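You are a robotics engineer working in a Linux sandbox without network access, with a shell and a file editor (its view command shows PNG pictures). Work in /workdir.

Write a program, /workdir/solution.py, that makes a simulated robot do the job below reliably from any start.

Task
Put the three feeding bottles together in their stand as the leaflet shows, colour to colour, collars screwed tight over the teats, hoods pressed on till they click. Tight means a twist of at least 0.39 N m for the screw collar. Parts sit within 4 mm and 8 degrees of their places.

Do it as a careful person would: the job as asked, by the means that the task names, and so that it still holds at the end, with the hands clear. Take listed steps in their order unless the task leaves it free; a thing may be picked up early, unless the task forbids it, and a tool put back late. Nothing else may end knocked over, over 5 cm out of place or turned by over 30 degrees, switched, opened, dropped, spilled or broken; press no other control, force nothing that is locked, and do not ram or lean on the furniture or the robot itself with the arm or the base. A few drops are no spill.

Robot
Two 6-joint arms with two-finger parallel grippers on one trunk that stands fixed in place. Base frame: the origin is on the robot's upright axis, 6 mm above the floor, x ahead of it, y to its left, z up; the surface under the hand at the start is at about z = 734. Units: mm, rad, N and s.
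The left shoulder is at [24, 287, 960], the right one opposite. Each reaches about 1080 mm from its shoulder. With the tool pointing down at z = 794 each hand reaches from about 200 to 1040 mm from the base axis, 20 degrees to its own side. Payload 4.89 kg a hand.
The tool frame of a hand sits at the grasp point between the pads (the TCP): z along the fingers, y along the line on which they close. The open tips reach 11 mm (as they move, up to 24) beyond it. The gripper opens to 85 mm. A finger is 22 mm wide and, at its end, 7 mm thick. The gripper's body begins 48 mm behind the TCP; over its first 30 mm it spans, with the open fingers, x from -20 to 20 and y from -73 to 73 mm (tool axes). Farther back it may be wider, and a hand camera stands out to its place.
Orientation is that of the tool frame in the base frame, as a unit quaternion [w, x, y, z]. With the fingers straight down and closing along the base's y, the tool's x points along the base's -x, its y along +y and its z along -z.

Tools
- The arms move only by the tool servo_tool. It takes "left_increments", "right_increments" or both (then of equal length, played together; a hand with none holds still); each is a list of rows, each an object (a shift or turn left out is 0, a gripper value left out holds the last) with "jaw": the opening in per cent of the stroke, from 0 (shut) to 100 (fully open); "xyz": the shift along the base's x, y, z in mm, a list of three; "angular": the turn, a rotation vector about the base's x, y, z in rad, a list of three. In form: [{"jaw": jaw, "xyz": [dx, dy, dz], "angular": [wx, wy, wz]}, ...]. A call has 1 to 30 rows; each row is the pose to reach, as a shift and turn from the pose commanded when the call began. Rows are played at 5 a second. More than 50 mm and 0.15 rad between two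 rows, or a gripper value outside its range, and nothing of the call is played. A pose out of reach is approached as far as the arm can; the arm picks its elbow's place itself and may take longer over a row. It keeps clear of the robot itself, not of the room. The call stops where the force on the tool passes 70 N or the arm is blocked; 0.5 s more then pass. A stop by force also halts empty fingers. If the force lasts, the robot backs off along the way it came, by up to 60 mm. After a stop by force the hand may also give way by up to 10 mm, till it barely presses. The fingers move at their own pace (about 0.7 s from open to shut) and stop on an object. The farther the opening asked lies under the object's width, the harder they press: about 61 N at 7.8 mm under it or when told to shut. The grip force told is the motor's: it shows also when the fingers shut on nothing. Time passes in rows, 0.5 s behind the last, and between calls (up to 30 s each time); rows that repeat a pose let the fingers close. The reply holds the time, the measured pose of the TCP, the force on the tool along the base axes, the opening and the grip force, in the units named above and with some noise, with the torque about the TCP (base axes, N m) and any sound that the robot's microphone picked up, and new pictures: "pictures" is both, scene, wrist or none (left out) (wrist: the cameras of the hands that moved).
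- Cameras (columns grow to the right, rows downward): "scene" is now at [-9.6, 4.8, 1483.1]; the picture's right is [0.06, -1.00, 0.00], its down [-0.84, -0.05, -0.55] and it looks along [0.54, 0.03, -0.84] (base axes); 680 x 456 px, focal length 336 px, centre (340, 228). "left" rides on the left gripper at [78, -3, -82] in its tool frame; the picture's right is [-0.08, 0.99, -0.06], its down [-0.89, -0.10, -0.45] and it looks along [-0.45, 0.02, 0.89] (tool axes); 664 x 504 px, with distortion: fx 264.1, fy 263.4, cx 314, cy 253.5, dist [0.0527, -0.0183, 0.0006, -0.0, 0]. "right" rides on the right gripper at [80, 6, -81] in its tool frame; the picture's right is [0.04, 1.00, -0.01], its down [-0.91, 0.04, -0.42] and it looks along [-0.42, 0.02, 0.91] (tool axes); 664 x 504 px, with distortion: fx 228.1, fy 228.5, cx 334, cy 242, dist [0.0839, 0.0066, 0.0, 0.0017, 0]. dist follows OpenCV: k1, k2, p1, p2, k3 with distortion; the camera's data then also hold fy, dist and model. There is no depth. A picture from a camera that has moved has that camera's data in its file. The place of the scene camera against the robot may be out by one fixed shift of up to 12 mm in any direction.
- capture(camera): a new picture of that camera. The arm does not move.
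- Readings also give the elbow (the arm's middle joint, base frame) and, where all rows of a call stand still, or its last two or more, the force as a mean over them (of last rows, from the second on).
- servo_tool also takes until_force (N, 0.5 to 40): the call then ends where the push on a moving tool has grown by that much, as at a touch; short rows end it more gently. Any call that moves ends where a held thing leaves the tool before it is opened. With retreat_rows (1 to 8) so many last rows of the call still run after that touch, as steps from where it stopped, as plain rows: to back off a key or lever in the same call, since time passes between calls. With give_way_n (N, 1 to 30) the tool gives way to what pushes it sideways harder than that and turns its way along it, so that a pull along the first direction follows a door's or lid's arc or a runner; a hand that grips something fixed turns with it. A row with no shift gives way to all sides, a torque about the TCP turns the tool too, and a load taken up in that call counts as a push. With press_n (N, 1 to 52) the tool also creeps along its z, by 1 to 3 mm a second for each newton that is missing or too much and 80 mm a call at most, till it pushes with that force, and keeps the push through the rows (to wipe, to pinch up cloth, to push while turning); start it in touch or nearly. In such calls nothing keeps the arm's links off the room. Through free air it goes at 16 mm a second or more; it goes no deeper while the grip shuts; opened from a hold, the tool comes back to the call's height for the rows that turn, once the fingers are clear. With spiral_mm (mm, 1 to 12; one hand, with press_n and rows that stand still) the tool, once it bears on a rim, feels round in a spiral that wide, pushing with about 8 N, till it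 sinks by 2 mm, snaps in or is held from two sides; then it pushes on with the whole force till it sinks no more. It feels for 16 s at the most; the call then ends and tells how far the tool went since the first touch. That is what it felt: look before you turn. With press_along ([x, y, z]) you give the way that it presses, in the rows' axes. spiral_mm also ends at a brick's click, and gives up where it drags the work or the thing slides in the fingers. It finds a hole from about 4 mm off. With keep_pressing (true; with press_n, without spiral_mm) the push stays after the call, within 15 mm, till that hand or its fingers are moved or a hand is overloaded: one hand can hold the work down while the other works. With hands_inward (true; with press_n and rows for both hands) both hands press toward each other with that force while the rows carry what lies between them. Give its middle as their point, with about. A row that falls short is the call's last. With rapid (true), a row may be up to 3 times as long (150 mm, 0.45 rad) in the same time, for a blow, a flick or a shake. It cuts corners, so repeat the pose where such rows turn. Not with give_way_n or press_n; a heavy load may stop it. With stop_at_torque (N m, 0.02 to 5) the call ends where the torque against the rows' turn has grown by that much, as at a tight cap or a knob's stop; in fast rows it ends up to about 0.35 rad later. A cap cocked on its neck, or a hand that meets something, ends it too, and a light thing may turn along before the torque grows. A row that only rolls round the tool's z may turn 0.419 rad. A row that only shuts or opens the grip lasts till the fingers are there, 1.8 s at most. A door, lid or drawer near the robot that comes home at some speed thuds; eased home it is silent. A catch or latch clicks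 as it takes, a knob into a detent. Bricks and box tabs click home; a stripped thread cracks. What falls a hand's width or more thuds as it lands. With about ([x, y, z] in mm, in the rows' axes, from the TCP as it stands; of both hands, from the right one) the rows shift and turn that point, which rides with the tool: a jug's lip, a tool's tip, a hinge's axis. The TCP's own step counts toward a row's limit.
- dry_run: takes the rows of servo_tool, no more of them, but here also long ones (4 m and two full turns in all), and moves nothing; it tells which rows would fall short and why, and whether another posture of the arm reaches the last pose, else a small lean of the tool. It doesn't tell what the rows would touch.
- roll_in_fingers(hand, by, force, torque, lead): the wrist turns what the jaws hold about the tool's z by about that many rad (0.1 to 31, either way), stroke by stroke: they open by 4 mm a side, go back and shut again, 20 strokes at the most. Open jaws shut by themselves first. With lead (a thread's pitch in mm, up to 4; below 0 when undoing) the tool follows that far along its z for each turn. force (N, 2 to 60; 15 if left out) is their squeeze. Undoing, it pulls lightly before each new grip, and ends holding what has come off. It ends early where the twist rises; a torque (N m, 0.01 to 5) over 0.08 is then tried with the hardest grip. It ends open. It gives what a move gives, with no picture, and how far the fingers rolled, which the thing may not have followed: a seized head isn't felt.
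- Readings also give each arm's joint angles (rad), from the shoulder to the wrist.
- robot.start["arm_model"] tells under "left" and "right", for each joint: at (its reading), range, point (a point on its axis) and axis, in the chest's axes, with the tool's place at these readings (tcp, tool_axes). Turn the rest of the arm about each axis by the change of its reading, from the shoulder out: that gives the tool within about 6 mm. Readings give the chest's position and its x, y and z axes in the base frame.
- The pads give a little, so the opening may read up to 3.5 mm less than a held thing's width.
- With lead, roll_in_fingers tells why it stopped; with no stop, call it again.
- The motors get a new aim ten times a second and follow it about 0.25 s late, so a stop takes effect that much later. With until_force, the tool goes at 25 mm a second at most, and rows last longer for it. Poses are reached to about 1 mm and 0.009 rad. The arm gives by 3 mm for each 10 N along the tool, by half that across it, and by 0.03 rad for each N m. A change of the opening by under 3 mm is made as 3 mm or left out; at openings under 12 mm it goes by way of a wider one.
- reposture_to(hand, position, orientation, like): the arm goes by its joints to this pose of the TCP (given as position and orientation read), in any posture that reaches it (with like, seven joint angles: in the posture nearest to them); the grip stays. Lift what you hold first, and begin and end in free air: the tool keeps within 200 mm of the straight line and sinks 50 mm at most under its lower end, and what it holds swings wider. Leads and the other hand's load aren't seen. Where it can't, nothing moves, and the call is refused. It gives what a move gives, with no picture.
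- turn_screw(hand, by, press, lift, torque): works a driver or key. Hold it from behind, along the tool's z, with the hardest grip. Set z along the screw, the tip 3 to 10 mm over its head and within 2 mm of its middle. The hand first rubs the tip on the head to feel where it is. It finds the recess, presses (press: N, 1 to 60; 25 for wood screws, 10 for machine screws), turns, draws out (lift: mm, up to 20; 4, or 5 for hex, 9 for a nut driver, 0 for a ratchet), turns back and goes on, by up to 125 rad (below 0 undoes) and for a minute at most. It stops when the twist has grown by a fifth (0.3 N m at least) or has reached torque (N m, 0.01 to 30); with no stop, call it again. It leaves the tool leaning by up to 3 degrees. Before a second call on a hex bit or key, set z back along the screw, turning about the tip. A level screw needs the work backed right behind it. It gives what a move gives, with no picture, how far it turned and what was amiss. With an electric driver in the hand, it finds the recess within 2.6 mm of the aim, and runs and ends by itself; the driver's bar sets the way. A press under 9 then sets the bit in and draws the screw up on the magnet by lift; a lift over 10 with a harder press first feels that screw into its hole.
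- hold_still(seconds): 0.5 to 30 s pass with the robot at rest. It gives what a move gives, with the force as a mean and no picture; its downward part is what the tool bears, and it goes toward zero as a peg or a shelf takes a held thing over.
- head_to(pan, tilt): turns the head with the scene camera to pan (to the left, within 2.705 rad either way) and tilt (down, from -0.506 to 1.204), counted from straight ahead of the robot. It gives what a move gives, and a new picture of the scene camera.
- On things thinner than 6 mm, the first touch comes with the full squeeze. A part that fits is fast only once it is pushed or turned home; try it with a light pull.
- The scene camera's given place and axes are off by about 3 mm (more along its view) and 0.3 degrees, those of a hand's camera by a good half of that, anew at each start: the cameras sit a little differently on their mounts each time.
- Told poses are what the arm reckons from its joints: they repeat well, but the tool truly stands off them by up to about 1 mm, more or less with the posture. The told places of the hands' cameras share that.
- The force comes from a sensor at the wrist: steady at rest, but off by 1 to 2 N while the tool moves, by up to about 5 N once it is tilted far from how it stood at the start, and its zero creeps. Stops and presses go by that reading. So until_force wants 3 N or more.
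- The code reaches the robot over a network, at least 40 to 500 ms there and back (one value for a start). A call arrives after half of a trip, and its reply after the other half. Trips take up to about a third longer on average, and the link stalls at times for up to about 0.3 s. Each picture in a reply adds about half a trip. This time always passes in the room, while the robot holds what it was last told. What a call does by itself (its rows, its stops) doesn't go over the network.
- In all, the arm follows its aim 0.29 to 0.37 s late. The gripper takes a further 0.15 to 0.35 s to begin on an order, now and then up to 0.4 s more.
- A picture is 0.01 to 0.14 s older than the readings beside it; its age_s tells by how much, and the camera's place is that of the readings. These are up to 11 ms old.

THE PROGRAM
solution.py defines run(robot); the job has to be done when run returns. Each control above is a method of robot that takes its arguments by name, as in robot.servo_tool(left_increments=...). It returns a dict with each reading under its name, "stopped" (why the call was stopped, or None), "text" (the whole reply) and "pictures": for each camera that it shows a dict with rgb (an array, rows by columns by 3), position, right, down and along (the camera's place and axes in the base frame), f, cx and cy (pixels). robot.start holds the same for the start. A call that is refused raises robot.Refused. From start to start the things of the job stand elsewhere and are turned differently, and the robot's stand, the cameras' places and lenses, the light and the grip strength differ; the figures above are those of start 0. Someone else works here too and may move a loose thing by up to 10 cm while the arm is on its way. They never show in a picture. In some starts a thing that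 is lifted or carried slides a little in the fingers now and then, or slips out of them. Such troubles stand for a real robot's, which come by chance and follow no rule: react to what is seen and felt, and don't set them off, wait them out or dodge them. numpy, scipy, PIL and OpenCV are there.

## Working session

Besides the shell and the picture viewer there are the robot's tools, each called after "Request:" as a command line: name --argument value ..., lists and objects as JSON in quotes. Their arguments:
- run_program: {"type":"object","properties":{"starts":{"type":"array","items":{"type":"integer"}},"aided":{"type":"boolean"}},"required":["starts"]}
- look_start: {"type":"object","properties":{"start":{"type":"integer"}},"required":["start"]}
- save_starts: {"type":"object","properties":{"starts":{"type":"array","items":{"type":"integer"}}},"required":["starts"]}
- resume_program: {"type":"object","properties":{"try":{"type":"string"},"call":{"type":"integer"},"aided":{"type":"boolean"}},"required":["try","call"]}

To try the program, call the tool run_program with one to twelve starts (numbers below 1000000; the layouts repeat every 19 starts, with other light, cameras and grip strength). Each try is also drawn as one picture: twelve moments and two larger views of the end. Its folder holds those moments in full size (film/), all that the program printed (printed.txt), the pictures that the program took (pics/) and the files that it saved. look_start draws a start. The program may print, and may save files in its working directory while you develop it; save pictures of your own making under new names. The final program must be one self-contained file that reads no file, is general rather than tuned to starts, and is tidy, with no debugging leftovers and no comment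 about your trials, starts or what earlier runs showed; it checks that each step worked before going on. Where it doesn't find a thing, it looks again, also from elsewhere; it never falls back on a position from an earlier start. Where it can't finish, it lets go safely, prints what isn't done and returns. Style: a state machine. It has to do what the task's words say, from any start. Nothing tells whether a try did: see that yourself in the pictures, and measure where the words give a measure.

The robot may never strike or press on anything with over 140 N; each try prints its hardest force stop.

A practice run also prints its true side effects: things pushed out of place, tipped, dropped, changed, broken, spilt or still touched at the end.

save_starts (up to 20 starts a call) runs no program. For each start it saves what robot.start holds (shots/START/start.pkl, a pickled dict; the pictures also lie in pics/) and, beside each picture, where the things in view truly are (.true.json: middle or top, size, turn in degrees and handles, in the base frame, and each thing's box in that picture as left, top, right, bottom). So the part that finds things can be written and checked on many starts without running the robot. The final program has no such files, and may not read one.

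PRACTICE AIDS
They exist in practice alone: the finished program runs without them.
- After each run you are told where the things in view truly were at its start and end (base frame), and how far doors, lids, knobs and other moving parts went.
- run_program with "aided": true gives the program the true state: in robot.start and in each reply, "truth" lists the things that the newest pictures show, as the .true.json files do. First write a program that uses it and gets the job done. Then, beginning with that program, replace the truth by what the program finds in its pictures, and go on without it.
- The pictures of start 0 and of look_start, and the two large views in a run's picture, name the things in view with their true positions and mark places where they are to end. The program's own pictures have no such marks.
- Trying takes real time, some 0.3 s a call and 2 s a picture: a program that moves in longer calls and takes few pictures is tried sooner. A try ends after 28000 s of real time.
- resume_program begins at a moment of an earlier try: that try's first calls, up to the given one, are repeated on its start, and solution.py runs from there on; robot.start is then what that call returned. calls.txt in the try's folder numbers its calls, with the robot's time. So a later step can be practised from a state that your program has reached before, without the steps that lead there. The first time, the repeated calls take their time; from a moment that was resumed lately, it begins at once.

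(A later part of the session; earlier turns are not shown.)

```bash
cd /workdir && cat src/60_job*
```

```text
# ---------------------------------------------------------------- the job

class State(Enum):
    FIND_STAND = auto()
    SURVEY = auto()
    CHOOSE = auto()
    PICK = auto()
    SET_DOWN = auto()
    SEAT = auto()
    HOLD = auto()
    MAKE_ROOM = auto()
    TIGHTEN = auto()
    CLICK = auto()
    CENTRE = auto()
    RECOVER = auto()
    INSPECT = auto()
    END = auto()


class Job:
    """The state machine. Each state is a method that does its step, checks it and names the next state.

    A check that fails raises Setback, which leads to RECOVER: the hands come clear, the
    bench is looked over afresh, and the work goes on from what is seen.
    """
    MOST_VISITS = {State.FIND_STAND: 3, State.SURVEY: 14, State.PICK: 45, State.HOLD: 12, State.CLICK: 8,
                   State.CENTRE: 5, State.RECOVER: 20}

    def __init__(self, robot):
        self.robot = robot
        readings = dict(robot.start)
        self.arms = [Arm(robot, side, readings) for side in ("left", "right")]
        self.bench = Bench()
        self.step = self.colour = self.part = self.plan = None

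    def run(self):
        state, visits = State.FIND_STAND, Counter()
        while state is not State.END and visits[state] < self.MOST_VISITS.get(state, 200):
            visits[state] += 1
            try:
                state = getattr(self, state.name.lower())()
            except (Setback, self.robot.Refused) as setback:
                print(f"{state.name.lower()}: {setback}")
                state = State.RECOVER
        self.end()

    # ---- moves and looks that the states share

    def other(self, arm):
        return self.arms[arm is self.arms[0]]

    def travel(self, arm, goal):
        arm.follow(self.bench.route(arm, arm.within_reach(goal), self.other(arm)))

    def park(self, arm):
        rest = Hand.at([420.0, -560.0 * arm.linkage.inwards, self.bench.table + 320], 0.0, gap=arm.hand.gap)
        if np.linalg.norm(rest.position - arm.hand.position) > 40:
            self.travel(arm, rest)

    def look_over(self, arm, place):
        """A wide view from high up."""
        self.park(self.other(arm))
        self.travel(arm, Hand.at(at_height(place, self.bench.table + 290), 0.0, gap=arm.hand.gap))
        return arm.look()

    def look_down(self, arm, point, yaw, ahead=58.0):
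        """A close view of a point, with the fingers so far ahead of it."""
        self.travel(arm, Hand.at(point + ahead * heading(yaw) + 60 * UP, yaw, gap=arm.hand.gap))
        return arm.look()

    def let_go(self, arm, gap):
        """Open the fingers and draw them back."""
        arm.ease()
        arm.open_to(gap)
        arm.move(arm.hand.shifted(40 * unit(UP - arm.hand.axes[2])), step=14.0)

    def reach_down(self, arm, goal):
        """Go over a pose and down to it by feel."""
        self.travel(arm, goal)
        if arm.feel_to(goal) > 4 and arm.feel_to(goal) > 4:
            raise Setback(f"the {arm.side} hand met something on its way down")

    def handiest(self, part):
        """The arm that best works on a part from above, and its yaw for that."""
        ways = [(merit + 8 * (arm is self.arm), arm, grasp.yaw)
                for arm in self.arms for merit, grasp in [self.bench.best_grasp(arm, part)]]
        _, self.arm, yaw = max(ways, key=first)
        self.park(self.other(self.arm))
        return self.arm, yaw

    def track_stand(self, view):
        bench = self.bench
        values, share = fit_outlines(StandModel(bench.filled()), [view], bench.stand.values(),
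                                     [4, 4, 0, 0.03, 0], (9, 6, 3, 2))
        if share < 0.3:
            raise Setback("the stand is not where it was")
        bench.stand = Stand.of(values)

    @staticmethod
    def locate(part, views, rise=0.0):
        seen, share = fit_upright(part, views, rise)
        if share < 0.45:
            raise Setback(f"the {part.colour} {part.kind} is not where it should be")
        return seen

    def base_of(self, step, colour, view):
        """Where a step's part has to go, going by what it sits on."""
        place = self.bench.place(step, colour)
        if step == "bottle":
            return place
        below = self.locate(self.bench.place(STEPS[STEPS.index(step) - 1], colour), [view])
        return replace(place, foot=at_height(below.foot, place.foot[2]))

    # ---- finding things

    def find_stand(self):
        """Find the stand, and from it the table's height, the parts' scale and the cameras' errors."""
        self.bench.stand = None
        for arm in self.arms:
            arm.move(replace(arm.hand, position=at_height(arm.hand.position, TABLE_GUESS + 330)))
            self.park(arm)
        for pan, tilt in ((0.0, 0.95), (0.4, 0.85), (-0.4, 0.85)):
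            scene = View(self.robot.head_to(pan=pan, tilt=tilt)["pictures"]["scene"])
            for guess in stand_guesses(scene, np.array([620.0, 0.0, TABLE_GUESS]), (360, 500)):
                self.bench.stand, self.bench.leaflet = guess, find_leaflet(scene, guess)
                arms = sorted(self.arms, key=lambda arm: level_distance(arm.linkage.base, guess.foot))
                if self.calibrate(arms[0], rough=True) and self.calibrate(arms[1], rough=False):
                    return State.SURVEY
        self.bench.stand = None
        raise Setback("the stand is not in sight")

    def calibrate(self, arm, rough):
        """Look at the stand from five sides and fit it together with the camera's mount."""
        self.park(self.other(arm))
        stand, views = self.bench.stand, []
        middle = arm.linkage.azimuth(Hand.at(stand.foot, 0.0))
        for turn, ahead, height, pitch in ((0, 30, 200, 0), (-1.5, 30, 130, 0), (0, -70, 130, 0.5),
                                           (1.5, 30, 130, 0), (2.7, 30, 160, 0)):
            self.travel(arm, Hand.at(stand.foot + ahead * heading(middle + turn) + height * UP, middle + turn, pitch))
            views.append(arm.look())
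        if rough:
            stand = triangulate_stand(views, stand)
        spread = [10, 10, 10, 0.1, 0.05] if rough else [2, 2, 0.2, 0.01, 0.001]
        values, share = fit_outlines(StandModel(), views, [*stand.values(), *np.zeros(6)],
                                     spread + [2, 2, 3, 0.004, 0.004, 0.004], (8, 5, 3, 2, 2))
        if share > 0.6:
            self.bench.stand, arm.mount_error = Stand.of(values), values[5:]
        return share > 0.6

    def survey(self):
        """Find the loose parts, from further places for as long as one is missing."""
        bench, views = self.bench, []
        for places in (((-20, 90), (130, 330), (-90, 310)), ((-200, 60), (-60, 540), (200, 540), (260, 130))):
            for arm in sorted(self.arms, key=lambda arm: level_distance(arm.hand.position, bench.stand.foot)):
                views += [self.look_over(arm, bench.stand.foot + (x, -y * arm.linkage.inwards, 0)) for x, y in places]
            bench.loose = find_parts(bench.wanted(), views, bench.stand, bench.fitted())
            if len(bench.loose) == len(bench.wanted()):
                break
        if bench.area is None:
            places = [thing.foot[:2] for thing in [*bench.loose, bench.stand]]
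            bench.area = cv2.convexHull(np.float32(places))
        return State.CHOOSE

    def inspect(self):
        """See how far each bottle has truly got, and at the end whether it stands in the middle of its well."""
        bench, askew = self.bench, []
        self.find_stand_again()
        if self.arm.load is not None:
            self.set_down()
        for colour in COLOURS:
            arm, yaw = self.handiest(bench.place("hood", colour))
            view = self.look_down(arm, bench.stand.well(colour, 150.0), yaw)
            self.track_stand(view)
            bench.progress[colour], top = self.progress_seen(colour, view)
            if top is not None and level_distance(top.foot, bench.stand.well(colour)) > 2.5:
                askew.append(colour)
        if bench.pending():
            return State.SURVEY if bench.wanted() else State.CHOOSE
        self.colour = askew[0] if askew else None
        return State.CENTRE if askew else State.END

    def find_stand_again(self):
        bench = self.bench
        arm = self.arm if self.arm.load is not None else self.handiest(bench.place("hood", "blue"))[0]
        view = self.look_over(arm, bench.stand.foot + (30, 0, 0))
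        guesses = [bench.stand] + stand_guesses(view, bench.stand.foot, (160, 160), [bench.stand.scale])
        fits = [match_stand(view, guess, [20, 20, 0, 0.2, 0], bench.filled()) for guess in guesses]
        stand, share = max(fits, key=lambda fit: fit[1])
        if share < 0.3:
            raise Setback("the stand is not in sight")
        bench.stand = stand

    def progress_seen(self, colour, view):
        """How many steps a view from above shows to be done in a well, and the uppermost part there."""
        believed = self.bench.progress[colour]
        fits = [(0.45, 0, None)]
        for done in (1, 2, 3 if believed < 4 else 4, 5 if believed < 6 else 6):
            top, share = fit_upright(self.bench.place(STEPS[done - 1], colour), [view])
            fits.append((share + 0.15 * (done == believed), done, top))
        return max(fits, key=first)[1:]

    def choose(self):
        """Take the next step in the leaflet's order, with the part and the arm that suit it best."""
        bench = self.bench
        if not bench.pending():
            return State.INSPECT
        self.step, self.colour = bench.pending()[0]
        if self.step not in SHAPES:
            return State.HOLD if self.step == "tighten" else State.CLICK
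        ways = [(bench.carry_merit(arm, part, place) + 4 * (arm is self.arm), arm, part, colour)
                for step, colour in bench.pending() if step == self.step for place in [bench.place(step, colour)]
                for part in bench.loose if (part.kind, part.colour) == (place.kind, place.colour) for arm in self.arms]
        merit, *way = max(ways, key=first, default=(-np.inf,))
        if not np.isfinite(merit):
            raise Setback(f"no {self.step} for the {self.colour} bottle is in sight and in reach")
        self.arm, self.part, self.colour = way
        return State.PICK

    # ---- handling parts

    def pick(self):
        arm, bench, rough = self.arm, self.bench, self.part
        self.park(self.other(arm))
        arm.open_to(open_gap(rough))
        part = self.examine(arm, rough)
        bench.loose[bench.loose.index(rough)] = part
        merit, grasp = bench.best_grasp(arm, part)
        if not np.isfinite(merit):
            return State.CHOOSE
        self.reach_down(arm, grasp)
        self.close_on(arm, part)
        bench.loose.remove(part)
        arm.move(arm.hand.shifted(25 * UP), step=13.0)
        place = bench.place(self.step, self.colour)
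        direct = part.kind == self.step and abs(upright_pitch(arm.load)) < 0.3
        return State.SEAT if direct and bench.best_delivery(arm, arm.load, place)[0] > -20 else State.SET_DOWN

    def examine(self, arm, rough):
        """The exact pose of a loose part, from two close views, and from two more if it has tipped."""
        top, yaw = at_height(rough.middle, rough.extent(1)), self.bench.best_grasp(arm, rough)[1].yaw
        views = [self.look_down(arm, top, yaw, ahead) for ahead in (58.0, -15.0)]
        part = closest_pose(rough, views, self.bench.stand)
        if part is not None and part.tilt > 0.1:
            top, middle = at_height(part.middle, part.extent(1)), arm.linkage.azimuth(arm.hand)
            views += [self.look_down(arm, top, middle + turn, -10.0) for turn in (-1.5, 1.5)]
            part = closest_pose(part, views, self.bench.stand)
        if part is None:
            raise Setback(f"the {rough.colour} {rough.kind} is not where it was")
        return part

    @staticmethod
    def close_on(arm, part):
        """Grip a part: a hard one firmly, a teat only till it gives a little."""
        for gap in (33 * part.scale, 21 * part.scale) if part.kind == "teat" else (0.0,):
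            arm.grip(gap)
            if arm.reading("gripper_force") > 4:
                break
        if not arm.grips(part):
            raise Setback(f"the fingers missed the {part.kind}")
        arm.take_up(part)

    def set_down(self):
        """Stand the load on a free spot: to right it, to hand it on, or to have it out of the way."""
        arm, bench = self.arm, self.bench
        seat = bench.stand.well(self.colour)
        takers = [taker for taker in self.arms if reaches(taker, seat)] or self.arms
        goal = bench.free_spot(arm, takers, 190.0 if self.step == "tighten" else 0.0)
        self.travel(arm, goal)
        arm.feel_to(goal.shifted(12 * UP))
        arm.feel_to(goal.shifted(-10 * UP), step=2.0)
        part = carried(arm.load, arm.hand)
        bench.loose.append(part.resting(at_height(part.middle, bench.table), UP if part.tilt < 0.6 else part.axis))
        self.let_go(arm, goal.gap)
        return State.CHOOSE

    def seat(self):
        """Bring the load over its place, lower it by feel, and let go once it is down."""
        arm, bench = self.arm, self.bench
        place = bench.place(self.step, self.colour)
        yaw = bench.best_delivery(arm, arm.load, place)[1].yaw
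        for _ in range(4):
            view = self.look_down(arm, delivering(arm.load, place.foot, yaw, 0.0).position, yaw)
            self.track_stand(view)
            place = self.base_of(self.step, self.colour, view)
            load = seen_in_hand(arm.load, view)
            if load is None or abs(upright_pitch(load)) > 0.3:
                break
            arm.load = load
            goal = delivering(load, place.foot, yaw)
            self.travel(arm, goal)
            arm.feel_to(goal.shifted((31 if self.step == "bottle" else 15) * UP))
            if has_slid(load, arm.look()):
                continue
            if self.lower_in(arm, goal):
                bench.progress[self.colour] += 1 + (self.step == "hood" and arm.heard_snap)
                self.let_go(arm, goal.gap)
                self.check_seated(arm, place, yaw)
                return State.CHOOSE
            arm.move(arm.hand.shifted(40 * UP), step=14.0)
        return State.SET_DOWN

    def lower_in(self, arm, goal):
        """Lower the load until it bears, feeling round if it meets a rim. Returns whether it got down."""
        arm.heard_snap = False
        arm.feel_to(goal.shifted(-6 * UP), step=2.0)
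        if arm.hand.position[2] - goal.position[2] > 3:
            arm.press(9, 3, spiral_mm=3)
        if self.step == "hood" and not arm.heard_snap and arm.hand.position[2] - goal.position[2] < 3:
            arm.press(25, 6)
        return arm.hand.position[2] - goal.position[2] < (5 if self.step == "bottle" else 3)

    def check_seated(self, arm, place, yaw):
        view = self.look_down(arm, place.foot + place.height * UP, yaw)
        if level_distance(self.locate(place, [view]).foot, place.foot) > (3 if place.kind == "teat" else 7):
            raise Setback(f"the {place.kind} sits off its place")

    # ---- screwing and pressing

    def hold(self):
        """Grip a bottle from the side, in the middle of its well, so that it cannot turn."""
        bench, self.plan = self.bench, self.plan_screwing()
        if self.plan is None:
            return State.MAKE_ROOM
        arm, planned = self.plan.holder, bench.place("collar", self.colour)
        self.park(self.plan.turner)
        arm.open_to(self.plan.hold.gap)
        view = self.look_down(arm, planned.foot + 50 * UP, arm.linkage.azimuth(Hand.at(planned.foot, 0.0)))
        self.track_stand(view)
        place = bench.place("collar", self.colour)
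        seen = self.locate(place, [view])
        self.reach_down(arm, self.plan.hold.shifted(seen.foot - planned.foot))
        self.clamp(arm, seen)
        arm.move(arm.hand.shifted(place.foot - seen.foot), step=1.5)
        return State.TIGHTEN

    @staticmethod
    def clamp(arm, part):
        arm.grip(0.0)
        if abs(arm.hand.gap - 2 * part.radius) > 7:
            raise Setback(f"the {arm.side} hand missed its grip")

    def plan_screwing(self):
        """The best plan that the holding arm can follow."""
        things = self.bench.things(but=self.bench.place("collar", self.colour))
        for plan in self.bench.screwing_plans(self.arms, self.colour, things)[:30]:
            holder = plan.holder
            poses = holder.line(holder.hand, plan.hold.shifted(140 * UP))[::-3][::-1] + [plan.hold]
            reply = self.robot.dry_run(**{f"{holder.side}_increments": holder.rows_to(poses)})
            if "short" not in reply["text"]:
                return plan
        return None

    def make_room(self):
        """Choose a loose part to be moved out of the holding hand's way."""
        bench, collar = self.bench, self.bench.place("collar", self.colour)
        things = bench.things(but=collar)
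        for part in sorted(bench.loose, key=lambda part: level_distance(part.middle, collar.middle)):
            things = [thing for thing in things if thing is not part]
            if bench.screwing_plans(self.arms, self.colour, things):
                self.part = part
                self.handiest(part)
                return State.PICK
        raise Setback(f"there is no room to hold the {self.colour} bottle")

    def tighten(self):
        """Screw the collar of the held bottle down, see that it is home, and take both hands away."""
        holder, turner, home = self.plan.holder, self.plan.turner, self.bench.place("tighten", self.colour)
        turner.open_to(open_gap(home))
        twist = self.screw(turner, replace(home, foot=at_height(self.measure_collar(home).foot, home.foot[2])))
        self.let_go(turner, open_gap(home))
        proud = self.measure_collar(home).foot[2] - home.foot[2]
        self.park(turner)
        holder.open_to(self.plan.hold.gap)
        holder.move(holder.hand.shifted(110 * UP), step=14.0)
        if twist < TIGHT_ENOUGH or proud > 3:
            raise Setback(f"the {self.colour} collar took {twist:.2f} N m and stands {proud:.0f} mm proud")
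        self.bench.progress[self.colour] += 1
        return State.CHOOSE

    def measure_collar(self, home):
        """The held bottle's collar, with its height, from two views."""
        arm, yaw = self.plan.turner, self.plan.yaw - self.plan.stroke / 2
        views = [self.look_down(arm, home.foot + 47 * UP, yaw, ahead) for ahead in (66.0, 0.0)]
        return self.locate(replace(home, foot=home.foot + 3 * UP), views, rise=5.0)

    def screw(self, arm, collar):
        """Turn a collar clockwise, stroke by stroke, until it is tight. Returns the twist that it took.

        Where the open hand feels a twist, it has met the other hand, and the stroke is shortened at that end.
        """
        start, stroke = turning_grasp(collar, self.plan.yaw), self.plan.stroke
        self.reach_down(arm, start.turned(-stroke / 2))
        rest, turned, twist = arm.twist, 0.0, 0.0
        while turned < MOST_TURN and twist < TIGHT_ENOUGH and stroke > 0.3:
            if arm.move(start, stop_at_torque=0.2) or abs(arm.twist - rest) > 0.08:
                start, stroke = start.turned(-0.2), stroke - 0.2
                continue
            self.clamp(arm, collar)
            rows = [{"angular": [0.0, 0.0, -turn], "xyz": [0.0, 0.0, -0.8 - THREAD_PITCH * turn / (2 * np.pi)]}
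                    for turn in np.linspace(0, stroke, 2 + int(stroke / 0.06))[1:]]
            if arm.servo(rows, stop_at_torque=0.3) or abs(arm.twist - rest) > 0.25:
                twist = self.nip_up(arm, rest)
            turned += stroke
            arm.open_to(start.gap)
            if abs(arm.twist - rest) > 0.08:
                twist, stroke = 0.0, stroke - 0.2
        return twist

    @staticmethod
    def nip_up(arm, rest):
        """Turn on in small steps until the twist at rest is well over what is asked. Returns the most that it took."""
        most = 0.0
        for _ in range(8):
            arm.servo([{"angular": [0.0, 0.0, -0.035]}] * 4)
            most = max(most, arm.twist - rest)
            if most >= TIGHT:
                break
        return most

    def click(self):
        """Press on a hood's top with shut fingers until it clicks, or has had more than any catch takes."""
        arm, yaw = self.handiest(self.bench.place("hood", self.colour))
        arm.grip(0.0)
        hood = self.look_at_hood(arm, yaw)
        top = Hand.at(hood.foot + (hood.height + finger_reach(0.0)) * UP, yaw, gap=0.0)
        self.travel(arm, top)
        arm.heard_snap = False
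        arm.feel_to(top.shifted(-8 * UP), step=2.5)
        for force in (35, 52, 52):
            if not arm.heard_snap:
                arm.press(force, 10)
        proud = arm.hand.position[2] - top.position[2]
        self.let_go(arm, 0.0)
        if not arm.heard_snap and not -5 < proud < 0.5:
            raise Setback(f"the {self.colour} hood did not click")
        self.bench.progress[self.colour] += 1
        return State.CHOOSE

    def look_at_hood(self, arm, yaw):
        view = self.look_down(arm, self.bench.stand.well(self.colour, 155.0), yaw)
        self.track_stand(view)
        return self.locate(self.bench.place("hood", self.colour), [view])

    def centre(self):
        """Slide a finished bottle to the middle of its well."""
        arm, yaw = self.handiest(self.bench.place("hood", self.colour))
        arm.open_to(open_gap(self.bench.place("hood", self.colour)))
        hood = self.look_at_hood(arm, yaw)
        self.reach_down(arm, end_grasp(hood, yaw))
        self.clamp(arm, hood)
        arm.move(arm.hand.shifted(self.bench.place("hood", self.colour).foot - hood.foot), step=1.0)
        self.let_go(arm, open_gap(hood))
        return State.INSPECT

    # ---- setbacks and the end

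    def clear_hands(self):
        """Let go of anything that stands by itself and lift the hands, the upper one first."""
        for arm in sorted(self.arms, key=lambda arm: -arm.hand.position[2]):
            if arm.load is None and arm.reading("gripper_force") > 2:
                arm.ease()
                arm.open_to(arm.hand.gap + 14)
            if arm.load is None:
                self.park(arm)

    def recover(self):
        self.clear_hands()
        if self.bench.stand is None:
            return State.FIND_STAND
        return State.INSPECT

    def end(self):
        try:
            if self.arm.load is not None:
                self.set_down()
            self.clear_hands()
        except (Setback, self.robot.Refused) as setback:
            print(f"end: {setback}")
        left = self.bench.pending()
        print("Not done: " + ", ".join(f"{step} ({colour})" for step, colour in left) if left else "Done.")


def run(robot):
    Job(robot).run()
```

```bash
cd /workdir && cat dev/footer.py dev/build.sh dev/lib.py dev/ed.py && cat t10.py dev/t10.py 2>/dev/null; ls runs | tail -12; ls dev
```

```text
# ======== dev footer: logging only ========
import pickle as _pk, time as _tm, traceback as _tb
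np.set_printoptions(precision=1, suppress=True, linewidth=220)
_LOG = open('log.txt', 'w'); _G = {'n': 0, 'truth': None, 't': 0, 'rec': []}
_NAME = {'bottle': 'feeding bottle', 'teat': 'latex teat', 'collar': 'screw collar', 'hood': 'teat hood'}
def _log(*a): print(_G['n'], 't%.0f' % _G['t'], *a, file=_LOG, flush=True)
def _err(part):
    T = [t for t in _G['truth'] or [] if t['name'] == _NAME[part.kind]]
    if not T: return ''
    t = min(T, key=lambda t: np.linalg.norm(t['centre'] - part.middle))
    return 'ERR %s truetilt %s' % (part.middle - t['centre'], t['tilt'])
def _ps(p): return 'None' if p is None else '%s %s %s tilt %.1f %s' % (p.colour, p.kind, p.middle, np.degrees(p.tilt), _err(p))
def _rel():
    T = _G['truth'] or []
    return [(c['centre'][:2], (c['yaw'] - b['yaw']) % 360) for c in T for b in T if c['name'] == 'screw collar' and b['name'] == 'feeding bottle' and level_distance(c['centre'], b['centre']) < 8]
class _Proxy:
    def __init__(s, r): s.r = r; s.start = r.start; s.Refused = r.Refused; s.hook = None
    def __getattr__(s, name):
        def call(**k):
            if s.hook:
                r = s.hook(name, k)
                if r is not None: return r
            _G['n'] += 1
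            try: r = getattr(s.r, name)(**k)
            except s.Refused as e: _log('  REFUSED', name, e); raise
            _G['t'] = r.get('time', _G['t'])
            if r.get('pictures') and r.get('truth') is not None: _G['truth'] = r['truth']
            _G['rec'].append((name, k, {**r, 'pictures': {c: {a: b for a, b in p.items() if a != 'rgb'} for c, p in (r.get('pictures') or {}).items()}}))
            ex = [l[:110] for l in r['text'].split('\n') if not l.startswith(('time', 'left_', 'right_', 'chest', 'head pan', 'truth')) and 'joints allow' not in l]
            ex = ['TOUCH' if 'changed by as much' in l else l for l in ex]
            h = 'left' if 'left_increments' in k else 'right'
            o = {a: b for a, b in k.items() if 'increments' not in a and a != 'press_along'}; rows = k.get(h + '_increments', [])
            if name == 'servo_tool': _log('   .', h[0], len(rows), 'jaw' * ('jaw' in rows[0]), o or '', np.array(r[h + '_position']), 'F', np.array(r[h + '_contact_force']), 'Tz', r[h + '_torque'][2], 'g', r[h + '_finger_gap'], r[h + '_gripper_force'], 'j7', r[h + '_joint angles'][6], *ex)
            else: _log('   .', name, *ex)
            return r
        return call
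def _wrap(owner, name, after):
    f = owner[name] if isinstance(owner, dict) else owner.__dict__[name]
    static = isinstance(f, staticmethod); g = f.__func__ if static else f
    def w(*a, **k):
        r = g(*a, **k); after(r, *a); return r
    if isinstance(owner, dict): owner[name] = w
    else: setattr(owner, name, staticmethod(w) if static else w)
def _state(name):
    f = getattr(Job, name)
    def w(self):
        if name != 'choose': _log('==', name.upper(), self.step, self.colour, self.arm.side)
        try: return f(self)
        except Setback as e: _log('!! SETBACK', e); raise
    setattr(Job, name, w)
for _s in State: _state(_s.name.lower())
_wrap(globals(), 'fit_outlines', lambda r, *a: _G.update(share=round(r[1], 2)))
_wrap(Job, 'calibrate', lambda r, s, arm, *a: _log('calib', arm.side, _G['share'], s.bench.stand.foot, '%.3f' % s.bench.stand.scale, arm.mount_error[:3], [(t['centre'], t['foot_top_z'], round(t['size'][0] / 280, 3)) for t in _G['truth'] or [] if 'stand' in t['name']]))
_wrap(globals(), 'find_parts', lambda r, w, views, *a: [_log('found', _ps(p), '%.2f' % likeness(p, views)) for p in r] + [_log('found', len(r), 'of', len(w))])
_wrap(globals(), 'closest_pose', lambda r, p, views, *a: _log('pose', _ps(r), r and '%.2f' % PartModel(r).fit(views, [.01] * 6, (2,))[1]))
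_wrap(globals(), 'seen_in_hand', lambda r, l, v: _log('inhand', r and (r.foot - l.foot, 'pitch %.1f' % np.degrees(upright_pitch(r)), _err(carried(r, v.hand)), '%.2f' % fit_in_hand(r, v, np.zeros(3), (2,))[0])))
_wrap(globals(), 'has_slid', lambda r, l, v: _log('slid', r, _G['share'], _err(carried(l, v.hand))))
_wrap(Job, 'locate', lambda r, p, *a: _log('locate', _ps(r), 'shift', r.foot - p.foot, _G['share']))
_wrap(Job, 'track_stand', lambda r, s, v: _log('stand', s.bench.stand.foot, _G['share']))
_wrap(Job, 'lower_in', lambda r, s, arm, goal: _log('lowered', r, arm.hand.position - goal.position, 'snap' * arm.heard_snap))
_wrap(Job, 'screw', lambda r, *a: _log('TWIST %.2f' % r))
_wrap(Job, 'progress_seen', lambda r, s, c, *a: _log('progress', c, s.bench.progress[c], '->', r[0], r[1] and (r[1].foot - s.bench.stand.well(c))[:2]))
_wrap(Job, 'plan_screwing', lambda p, s: _log('plan', p and (p.holder.side, np.degrees([p.hold.yaw, p.hold.pitch, p.yaw]), p.stroke)))
_wrap(Job, 'nip_up', lambda r, arm, rest: (arm.look() if _G['truth'] else 0, _log('nip %.2f' % r, _rel())))
_wrap(Job, 'measure_collar', lambda r, *a: _log('relyaw', _rel()))
def run(robot):
    p = _Proxy(robot); t0 = _tm.process_time(); _G['truth'] = robot.start.get('truth')
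    try:
        job = Job(p)
        if '_inject' in globals(): p.hook = _inject(job, p)
        job.run()
    except Exception:
        _log(_tb.format_exc()); print(_tb.format_exc()[-600:])
    finally:
        _log('cpu', round(_tm.process_time() - t0), 'TRUTH', [(t['name'][-6:], t['centre'], t['tilt'], t['foot_top_z']) for t in _G['truth'] or []])
        _pk.dump({a.side: a.mount_error for a in job.arms}, open('job.pkl', 'wb'))
        _pk.dump(({k: v for k, v in robot.start.items() if k != 'pictures'}, _G['rec']), open('rec.pkl', 'wb'))
#!/bin/bash
# build.sh [dev|inject|final]
cd /workdir; cat src/*.py > dev/sol.py
case "$1" in
 dev) cat dev/sol.py dev/footer.py > solution.py;;
 inject) cat dev/sol.py dev/footer.py dev/inject.py > solution.py;;
 final) cp dev/sol.py solution.py;;
esac
python3 -m py_compile dev/sol.py
import sys,pickle,json,time; sys.path.insert(0,'/workdir/dev')
from sol import *
import sol
from data import shots
np.set_printoptions(precision=2,suppress=True,linewidth=200)
KIND={'feeding bottle':'bottle','latex teat':'teat','screw collar':'collar','teat hood':'hood'}
def qaxes(q): return Rotation.from_quat([*q[1:],q[0]]).as_matrix().T
def views(starts,tags):
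    cal=pickle.load(open('/workdir/keep/cal.pkl','rb'))
    for s in starts:
        for m in shots(f'/workdir/keep/c{s}',tags):
            if m['cam']=='scene': continue
            c=cal[s,m['cam']]
            m['view']=View(m['pic'],Hand(np.array(m['p']),qaxes(m['q']),m['gap']),c[5:]); m['cal']=c; m['start']=s
            yield m
def colour_of(part,view):
    if part.kind=='teat': return 'amber'
    l=PartModel(part).outlines(np.zeros(6),view)[0]
    if len(l.points)==0: return 'pink'
    px=view.project(l.points-2*l.outwards)
    return max(COLOURS,key=lambda c:view.sample(view.tint(c),px).mean())
def true_part(t,m):
    k=KIND[t['name']]; s=m['cal'][4]; z=t['centre'][2]-SHAPES[k].height*s/2
    if abs(z-m['cal'][2])<2.5: z=m['cal'][2]
    p=Part(k,'amber',s,np.array([*t['centre'][:2],z])); p.colour=colour_of(p,m['view']); return p
def crop(m,part,extra=(),size=280):
    v=m['view']; c=v.project(part.middle); r=v.pixels_per_mm(part.middle)*np.hypot(part.radius,part.height/2)*1.35; k=size/2/r
    im=cv2.warpAffine(m['pic']['rgb'],np.array([[k,0,size/2-k*c[0]],[0,k,size/2-k*c[1]]]),(size,size),flags=cv2.INTER_CUBIC)[...,::-1].copy()
    for p,col in ((part,(0,255,255)),*[(e,(255,255,255)) for e in extra]):
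        for q in v.project(PartModel(p).outlines(np.zeros(6),v)[0].points): cv2.circle(im,tuple(np.int32(16*((q-c)*k+size/2))),14,col,-1,cv2.LINE_AA,4)
    return im
def sheet(ims,path,cols=6):
    ims=list(ims)
    while len(ims)%cols: ims.append(ims[0]*0)
    cv2.imwrite(path,np.vstack([np.hstack(ims[i:i+cols]) for i in range(0,len(ims),cols)]))
import glob,os
def run_views(d, mount=None):
    """yield (call number, meta dict with 'view', 'pic', 'truth') for a run folder"""
    st,rec=pickle.load(open(d+'/rec.pkl','rb'))
    files={c:sorted(glob.glob(f'{d}/pics/*_{c}.json'),key=lambda f:int(f.split('/')[-1].split('_')[0]))[1:] for c in('left','right','scene')}
    idx={c:0 for c in files}; out={}
    mounts={}
    if os.path.exists(d+'/job.pkl'): mounts=pickle.load(open(d+'/job.pkl','rb'))
    for n,(name,k,r) in enumerate(rec,1):
        for c,p in r['pictures'].items():
            f=files[c][idx[c]]; idx[c]+=1
            out[n]=dict(n=n,cam=c,file=f[:-4]+'png',pic=p,r=r,truth=r.get('truth'),mount=mounts.get(c,np.zeros(6)))
    return out
def load(m,mount=None):
    if 'view' not in m:
        assert np.allclose(json.load(open(m['file'][:-3]+'json'))['position'],m['pic']['position'],atol=.3)
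        m['pic']['rgb']=cv2.imread(m['file'])[...,::-1].copy(); c=m['cam']; r=m['r']
        hand=None if c=='scene' else Hand(np.array(r[c+'_position']),qaxes(r[c+'_orientation']),r[c+'_finger_gap'])
        m['view']=View(m['pic'],hand,m['mount'] if mount is None else mount)
    return m
def sub(f,a,b,cnt=1):
    f='/workdir/'+f; s=open(f).read(); assert s.count(a)>=1,(f,a); open(f,'w').write(s.replace(a,b,cnt))
def between(f,a,b,new):
    f='/workdir/'+f; s=open(f).read(); i=s.index(a); j=s.index(b,i) if b else len(s); open(f,'w').write(s[:i]+new+s[j:])
from lib import *
V=run_views('/workdir/runs/014_start0'); ims=[]
mt=np.array([-.5,1.2,1.7,0,0,0])
for n,col,c in ((172,'pink',(623,-4,843)),(190,'blue',(531,10,843)),(208,'green',(441,21,843)),(419,'green',(443,24,837)),(425,'blue',(532,9,837)),(427,'green',(443,24,837)),(245,'blue',(531,10,843)),(245,'green',(441,21,843))):
    m=load(V[n],mt); p=Part('collar',col,1.014,np.array(c,float)-[0,0,11.5]); q,sh=PartModel(p).fit([m['view']],(3,3,0,0,0,0)); print(n,sh,q.foot-p.foot)
    ims.append(crop(m,q,size=380))
sheet(ims,'/tmp/a.png',4)
011_start6
011_start7
012_start0
013_start0
014_start0
014_start7
015_start0
015_start11
015_start15
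015_start16
015_start2
015_start8
__pycache__
base.py
build.sh
cam.py
collect.py
data.py
ed.py
footer.py
lib.py
mont.py
sol.py
t1.py
t10.py
t11.py
t2.py
t3.py
t4.py
t5.py
t6.py
t7.py
t8.py
t9.py
tile.py
```

```bash
cd /workdir && grep -v '    \. ' runs/015_start2/log.txt | cut -c1-200 | head -150
```

```text
0 t0 == FIND_STAND None None left
15 t32 calib right 0.9 [ 760.8 -148.2  735. ] 0.939 [-1.4 -1.1  0.5] [([762.0, -148.0, 749.0], [736.0, 763.0], 0.943)]
27 t62 calib left 0.9 [ 761.  -148.4  735.2] 0.939 [-1.1  0.6  1.4] [([762.0, -148.0, 749.0], [736.0, 763.0], 0.943)]
27 t62 == SURVEY None None left
40 t89 found amber teat [616.3  52.4 757. ] tilt 0.0 ERR [-0.7 -0.6 -1. ] truetilt 0 0.96
40 t89 found amber teat [639.6 180.3 757. ] tilt 0.0 ERR [-1.4 -0.7 -1. ] truetilt 0 0.96
40 t89 found amber teat [ 646.6 -110.   757. ] tilt 0.0 ERR [-0.4 -0.  -1. ] truetilt 0 0.96
40 t89 found blue hood [ 732.  -512.2  757. ] tilt 0.0 ERR [-1.  -1.2 -1. ] truetilt 0 0.94
40 t89 found green hood [555.6 248.1 757. ] tilt 0.0 ERR [-1.4 -0.9 -1. ] truetilt 0 0.94
40 t89 found pink hood [ 702.2 -419.8  757. ] tilt 0.0 ERR [-0.8 -0.8 -1. ] truetilt 0 0.93
40 t89 found green collar [ 821.5 -559.1  746.2] tilt 0.0 ERR [-0.5 -0.1 -0.8] truetilt 0 0.91
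40 t89 found blue collar [ 627.5 -268.   746.2] tilt 0.0 ERR [-0.5 -1.  -0.8] truetilt 0 0.91
40 t89 found pink bottle [854.4  15.1 779.8] tilt 0.0 ERR [-0.6  0.1 -1.2] truetilt 0 0.90
40 t89 found green bottle [674.1 263.  779.8] tilt 0.0 ERR [-0.9 -0.  -1.2] truetilt 0 0.90
40 t89 found pink collar [ 762.2 -342.9  746.2] tilt 0.0 ERR [-0.8 -0.9 -0.8] truetilt 0 0.88
40 t89 found blue bottle [723.6  44.4 779.8] tilt 0.0 ERR [-1.4 -0.6 -1.2] truetilt 0 0.87
40 t89 found 12 of 12
40 t89 == PICK bottle blue right
45 t106 pose blue bottle [724.1  45.  779.8] tilt 0.0 ERR [-0.9 -0.  -1.2] truetilt 0 1.00
48 t112 !! SETBACK the fingers missed the bottle
48 t112 == RECOVER bottle blue right
50 t117 == INSPECT bottle blue right
54 t125 stand [ 760.9 -147.9  735.2] 0.88
54 t125 progress pink 0 -> 2 [-6.2 -2. ]
56 t128 stand [ 760.9 -148.7  735.2] 0.89
56 t128 progress blue 0 -> 2 [-5.9  1.2]
58 t131 stand [ 760.9 -148.9  735.2] 0.91
58 t131 progress green 0 -> 0 None
58 t131 == SURVEY bottle blue right
71 t156 found amber teat [616.5  52.3 757. ] tilt 0.0 ERR [-0.5 -0.7 -1. ] truetilt 0 0.96
71 t156 found blue hood [ 732.  -512.2  757. ] tilt 0.0 ERR [-1.  -1.2 -1. ] truetilt 0 0.94
71 t156 found green hood [555.8 247.9 757. ] tilt 0.0 ERR [-1.2 -1.1 -1. ] truetilt 0 0.93
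71 t156 found pink hood [ 702.2 -419.7  757. ] tilt 0.0 ERR [-0.8 -0.7 -1. ] truetilt 0 0.93
71 t156 found green collar [ 821.7 -559.2  746.2] tilt 0.0 ERR [-0.3 -0.2 -0.8] truetilt 0 0.92
71 t156 found blue collar [ 627.6 -268.   746.2] tilt 0.0 ERR [-0.4 -1.  -0.8] truetilt 0 0.90
71 t156 found green bottle [674.2 262.9 779.8] tilt 0.0 ERR [-0.8 -0.1 -1.2] truetilt 0 0.90
71 t156 found pink collar [ 762.1 -342.8  746.2] tilt 0.0 ERR [-0.9 -0.8 -0.8] truetilt 0 0.88
71 t156 found 8 of 8
71 t156 == PICK bottle green left
76 t170 pose green bottle [674.9 263.1 779.8] tilt 0.0 ERR [-0.1  0.1 -1.2] truetilt 0 0.99
80 t177 == SET_DOWN bottle green left
85 t186 == PICK bottle green right
91 t199 pose green bottle [684.6 149.5 757.9] tilt 91.4 ERR [-0.4 -0.5 -3.1] truetilt 89 0.94
96 t211 pose green bottle [684.7 149.4 757.9] tilt 91.4 ERR [-0.3 -0.6 -3.1] truetilt 89 0.81
100 t221 == SET_DOWN bottle green right
105 t232 == PICK bottle green right
109 t241 pose green bottle [696.8 110.4 779.8] tilt 0.0 ERR [-0.2  0.4 -1.2] truetilt 0 0.99
113 t247 == SEAT bottle green right
115 t252 stand [ 760.9 -148.9  735.2] 0.84
115 t252 inhand (array([-1.1, -0. , -0.2]), 'pitch -0.4', 'ERR [-0. -0. -1.] truetilt 0', '0.87')
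118 t256 slid False 0.88 ERR [ 0.6  0.3 -0.7] truetilt 1
119 t260 lowered True [-0.   0.1  0.2] 
123 t265 locate green bottle [ 779.4 -231.4  785.5] tilt 0.0 ERR [-0.6 -0.4 -1.5] truetilt 0 shift [-0.7 -0.1  0. ] 0.89
123 t265 == PICK teat green right
128 t273 pose amber teat [616.7  52.9 757. ] tilt 0.0 ERR [-0.3 -0.1 -1. ] truetilt 0 1.00
133 t282 == SEAT teat green right
135 t287 stand [ 760.8 -148.9  735.2] 0.93
135 t287 locate green bottle [ 779.4 -231.5  785.5] tilt 0.0 ERR [-0.6 -0.5 -1.5] truetilt 0 shift [-0.7 -0.1  0. ] 0.9
135 t287 inhand (array([0.4, 0. , 0.8]), 'pitch 1.1', 'ERR [-0.7  0.3 -2.2] truetilt 0', '0.90')
138 t291 slid False 0.96 ERR [-0.7  0.4 -1.2] truetilt 1
139 t293 lowered True [ 0.  -0.1 -0.2] 
143 t298 locate amber teat [ 779.5 -231.6  846.5] tilt 0.0 ERR [-0.5  0.4 -1.5] truetilt 0 shift [ 0.1 -0.1  0. ] 1.0
143 t298 == PICK collar green right
148 t306 pose green collar [ 821.4 -558.6  746.2] tilt 0.0 ERR [-0.6  0.4 -0.8] truetilt 0 0.93
152 t314 == SEAT collar green right
154 t317 stand [ 760.7 -148.9  735.2] 0.92
154 t317 locate amber teat [ 779.7 -231.5  846.5] tilt 0.0 ERR [-0.3  0.5 -1.5] truetilt 0 shift [-0.3 -0.2  0. ] 1.0
154 t317 inhand (array([ 0. , -0.2,  0.3]), 'pitch -0.1', 'ERR [-0.3  0.1 -0.9] truetilt 0', '0.83')
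157 t323 slid False 0.73 ERR [-1.2  0.8 -0.8] truetilt 0
158 t326 lowered True [ 0.5 -0.8 -0.7] 
162 t330 locate green collar [ 780.5 -232.1  836.8] tilt 0.0 ERR [-0.5 -0.1 -0.2] truetilt 0 shift [ 0.9 -0.5  0. ] 1.0
162 t330 == PICK collar blue right
166 t336 pose blue collar [ 627.4 -267.4  746.2] tilt 0.0 ERR [-0.6 -0.4 -0.8] truetilt 0 0.97
170 t344 == SEAT collar blue right
172 t348 stand [ 760.9 -148.2  735.2] 0.82
172 t348 !! SETBACK the amber teat is not where it should be
172 t348 == RECOVER collar blue right
172 t348 == INSPECT collar blue right
174 t352 == SET_DOWN collar blue right
181 t366 stand [ 760.9 -147.9  735.2] 0.85
181 t366 progress pink 2 -> 0 None
183 t370 stand [ 760.7 -148.5  735.2] 0.89
183 t370 progress blue 2 -> 2 [ 3.5 -1.6]
185 t372 stand [ 761.  -148.9  735.2] 0.94
185 t372 progress green 3 -> 3 [ 0.3 -0.8]
185 t372 == SURVEY collar blue right
198 t398 found amber teat [ 646.5 -110.   757. ] tilt 0.0 ERR [-0.5  0.  -1. ] truetilt 0 0.96
198 t398 found blue hood [ 732.  -511.8  757. ] tilt 0.0 ERR [-1.  -0.8 -1. ] truetilt 0 0.94
198 t398 found pink hood [ 702.1 -419.6  757. ] tilt 0.0 ERR [-0.9 -0.6 -1. ] truetilt 0 0.94
198 t398 found green hood [555.6 247.9 757. ] tilt 0.0 ERR [-1.4 -1.1 -1. ] truetilt 0 0.92
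198 t398 found pink bottle [854.3  15.1 779.8] tilt 0.0 ERR [-0.7  0.1 -1.2] truetilt 0 0.90
198 t398 found pink collar [ 762.  -342.7  746.2] tilt 0.0 ERR [-1.  -0.7 -0.8] truetilt 0 0.88
198 t398 found blue collar [735.8  76.  746.2] tilt 0.0 ERR [-1.2 -1.  -0.8] truetilt 0 0.86
198 t398 found 7 of 7
198 t398 == PICK bottle pink left
202 t410 pose pink bottle [854.8  14.9 779.8] tilt 0.0 ERR [-0.2 -0.1 -1.2] truetilt 0 1.00
206 t417 == SEAT bottle pink left
208 t420 stand [ 760.6 -148.3  735.2] 0.81
208 t420 inhand (array([-0.2, -0.2, -0.2]), 'pitch -0.2', 'ERR [-0.4  0.1 -0.9] truetilt 0', '1.00')
211 t424 slid False 1.0 ERR [-0.4  0.2 -1.5] truetilt 0
212 t429 lowered True [0.2 0.  0.4] 
216 t434 locate pink bottle [750.7 -64.3 785.5] tilt 0.0 ERR [-0.3 -0.3 -1.5] truetilt 0 shift [ 0.1 -0.1  0. ] 1.0
216 t434 == PICK teat pink left
221 t440 pose amber teat [ 647.  -109.9  757. ] tilt 0.0 ERR [ 0.   0.1 -1. ] truetilt 0 1.00
224 t447 !! SETBACK a part slipped out of the fingers
224 t447 == RECOVER teat pink left
225 t452 == INSPECT teat pink left
229 t464 stand [ 760.9 -148.1  735.2] 0.91
229 t464 progress pink 1 -> 1 [-0.1  0. ]
231 t468 stand [ 760.9 -148.4  735.2] 0.8
231 t468 progress blue 2 -> 2 [-6.1  1.4]
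233 t470 stand [ 761.  -148.9  735.2] 0.91
233 t470 progress green 3 -> 3 [ 0.3 -0.9]
233 t470 == SURVEY teat pink right
246 t495 found amber teat [627.3 183.  757. ] tilt 0.0 ERR [-0.7  0.  -1. ] truetilt 0 0.96
246 t495 found blue hood [ 732.  -511.9  757. ] tilt 0.0 ERR [-1.  -0.9 -1. ] truetilt 0 0.95
246 t495 found pink hood [ 702.2 -419.8  757. ] tilt 0.0 ERR [-0.8 -0.8 -1. ] truetilt 0 0.94
246 t495 found green hood [555.6 248.1 757. ] tilt 0.0 ERR [-1.4 -0.9 -1. ] truetilt 0 0.92
246 t495 found pink collar [ 762.1 -342.8  746.2] tilt 0.0 ERR [-0.9 -0.8 -0.8] truetilt 0 0.88
246 t495 found blue collar [735.9  76.  746.2] tilt 0.0 ERR [-1.1 -1.  -0.8] truetilt 0 0.87
246 t495 found 6 of 6
246 t495 == PICK teat pink right
252 t515 pose amber teat [627.8 183.3 757. ] tilt 0.0 ERR [-0.2  0.3 -1. ] truetilt 0 1.00
257 t524 == SEAT teat pink right
259 t527 stand [ 760.7 -148.1  735.2] 0.91
259 t527 locate pink bottle [750.5 -64.  785.5] tilt 0.0 ERR [-0.5 -0.  -1.5] truetilt 0 shift [-0.1  0.   0. ] 0.98
259 t527 inhand (array([0.7, 0.2, 1.3]), 'pitch 2.4', 'ERR [-0.2  0.7 -2.9] truetilt 0', '0.98')
262 t531 slid False 0.98 ERR [ 0.3  0.2 -2.9] truetilt 2
263 t534 lowered True [ 0.1  0.3 -0.7] 
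267 t539 locate amber teat [750.8 -63.8 846.5] tilt 0.0 ERR [-0.2  0.2 -1.5] truetilt 0 shift [0.3 0.2 0. ] 1.0
267 t539 == PICK collar blue right
272 t546 pose blue collar [736.4  76.6 746.2] tilt 0.0 ERR [-0.6 -0.4 -0.8] truetilt 0 0.94
276 t554 == SEAT collar blue right
278 t557 stand [ 760.8 -148.2  735.2] 0.78
278 t557 !! SETBACK the amber teat is not where it should be
278 t557 == RECOVER collar blue right
278 t557 == INSPECT collar blue right
280 t561 == SET_DOWN collar blue right
287 t575 stand [ 760.8 -147.7  735.2] 0.87
287 t575 progress pink 2 -> 2 [-0.3  0.1]
289 t579 stand [ 760.8 -148.6  735.2] 0.75
289 t579 progress blue 2 -> 2 [-5.9  1.4]
291 t582 stand [ 760.9 -149.   735.2] 0.84
291 t582 progress green 3 -> 3 [ 0.5 -0.8]
291 t582 == SURVEY collar blue right
304 t607 found blue hood [ 731.9 -512.1  757. ] tilt 0.0 ERR [-1.1 -1.1 -1. ] truetilt 0 0.94
304 t607 found pink hood [ 702.2 -419.7  757. ] tilt 0.0 ERR [-0.8 -0.7 -1. ] truetilt 0 0.93
304 t607 found green hood [555.6 248.  757. ] tilt 0.0 ERR [-1.4 -1.  -1. ] truetilt 0 0.93
304 t607 found pink collar [ 762.2 -342.9  746.2] tilt 0.0 ERR [-0.8 -0.9 -0.8] truetilt 0 0.88
304 t607 found blue collar [734.9  75.  746.2] tilt 0.0 ERR [-1.1 -1.  -0.8] truetilt 0 0.87
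```

```bash
cd /workdir && awk '$1>=76 && $1<=92' runs/015_start2/log.txt | cut -c1-230; echo; awk '$1>=44 && $1<=50' runs/015_start2/log.txt | cut -c1-230; cat runs/015_start2/printed.txt | head -30; ls runs/015_start2 runs/015_start2/film
```

```text
76 t170    . l 1  {'pictures': 'wrist'} [658.3 263.3 884.7] F [ 0.4 -0.7 -0.1] Tz 0.01 g 65.2 0.0 j7 0.031
76 t170 pose green bottle [674.9 263.1 779.8] tilt 0.0 ERR [-0.1  0.1 -1.2] truetilt 0 0.99
77 t171    . l 3   [675.1 263.4 862. ] F [ 0.  -0.4 -0.1] Tz 0.02 g 65.2 0.0 j7 0.037
78 t173    . l 7  {'until_force': 6.0} [675.2 263.1 830.3] F [ 0.1 -0.2 -0.1] Tz 0.01 g 65.2 0.0 j7 0.04
79 t176    . l 1 jaw  [675.  263.1 831.5] F [-0.6  0.   2.1] Tz 0.0 g 38.4 91.7 j7 0.04
80 t177    . l 2   [675.3 263.1 855.7] F [-0.1 -0.4 -1.3] Tz -0.01 g 38.4 91.5 j7 0.04
80 t177 == SET_DOWN bottle green left
81 t179    . l 4   [660.8 175.8 895.3] F [ 0.   0.  -1.2] Tz 0.0 g 38.4 91.0 j7 0.173
82 t181    . l 11  {'until_force': 6.0} [666.4 176.2 866.7] F [ 1.7 -0.7  5.2] Tz 0.01 g 38.8 93.6 j7 0.18 TOUCH
83 t182    . l 23  {'until_force': 4.0} [666.6 176.2 869.1] F [ 1.3 -0.3  1.1] Tz 0.0 g 38.8 93.9 j7 0.18 TOUCH
84 t184    . l 1 jaw  [667.3 176.4 869.3] F [-0.1  0.3 -0.7] Tz 0.01 g 65.2 0.0 j7 0.18
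85 t186    . l 3   [665.1 176.2 906.6] F [ 0.2 -0.1 -1.1] Tz -0.02 g 65.2 0.1 j7 0.176
85 t186 == PICK bottle green right
86 t189    . l 13   [ 420.6  559.4 1055.6] F [ 0.5 -1.1 -0.6] Tz 0.03 g 65.2 0.0 j7 -0.719
87 t191    . r 1 jaw  [ 420.2 -560.  1055.8] F [-0.5  0.  -1. ] Tz -0.02 g 64.8 0.0 j7 -0.724
88 t196    . r 21   [709.4 199.3 884.3] F [-0.8 -0.3 -0.2] Tz -0.01 g 64.8 0.1 j7 0.093
89 t197    . r 1  {'pictures': 'wrist'} [709.8 199.  884.3] F [-0.9 -0.5 -0.2] Tz -0.02 g 64.8 0.0 j7 0.093
90 t198    . r 3   [653.5 168.2 884.3] F [ 0.   0.  -1.2] Tz 0.0 g 64.8 0.1 j7 0.093
91 t199    . r 1  {'pictures': 'wrist'} [653.4 168.4 884.4] F [-0.3  0.5 -1.5] Tz 0.0 g 64.8 0.0 j7 0.093
91 t199 pose green bottle [684.6 149.5 757.9] tilt 91.4 ERR [-0.4 -0.5 -3.1] truetilt 89 0.94
92 t203    . r 12   [677.9 157.9 868.3] F [-1.3  0.5 -0.4] Tz -0.01 g 64.8 0.2 j7 1.473

44 t105    . r 3   [710.9  36.7 883.8] F [-0.5  0.2 -0.5] Tz 0.0 g 65.2 0.0 j7 -0.08
45 t106    . r 1  {'pictures': 'wrist'} [710.6  36.8 883.9] F [-0.5 -0.2 -0.1] Tz 0.0 g 65.2 0.0 j7 -0.08
45 t106 pose blue bottle [724.1  45.  779.8] tilt 0.0 ERR [-0.9 -0.  -1.2] truetilt 0 1.00
46 t108    . r 3   [724.   45.6 862.6] F [-1.1  0.2 -0.8] Tz 0.0 g 65.2 0.1 j7 -0.079
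47 t110    . r 7  {'until_force': 6.0} [724.9  44.7 830.5] F [-0.7  0.2  0.1] Tz -0.01 g 65.2 0.0 j7 -0.08
48 t112    . r 1 jaw  [723.9  44.5 830.3] F [-0.3  0.3  0.7] Tz -0.01 g 0.0 50.8 j7 -0.079
48 t112 !! SETBACK the fingers missed the bottle
48 t112 == RECOVER bottle blue right
49 t113    . r 1 jaw  [724.   44.5 830.3] F [-0.4  0.4  0.3] Tz 0.0 g 14.0 0.1 j7 -0.079
50 t117    . r 18   [ 420.3 -559.6 1055.2] F [-0.6  0.4 -0.4] Tz -0.01 g 14.0 0.0 j7 -0.721
50 t117 == INSPECT bottle blue right
pick: the fingers missed the bottle
seat: the amber teat is not where it should be
pick: a part slipped out of the fingers
seat: the amber teat is not where it should be
seat: the amber teat is not where it should be
Done.
runs/015_start2:
calls.txt
film
film.png
job.pkl
log.txt
pics
printed.txt
rec.pkl
solution.py

runs/015_start2/film:
00_0s.png
01_38s.png
02_99s.png
03_148s.png
04_237s.png
05_328s.png
06_511s.png
07_700s.png
08_865s.png
09_1023s.png
10_1264s.png
11_1472s.png
```

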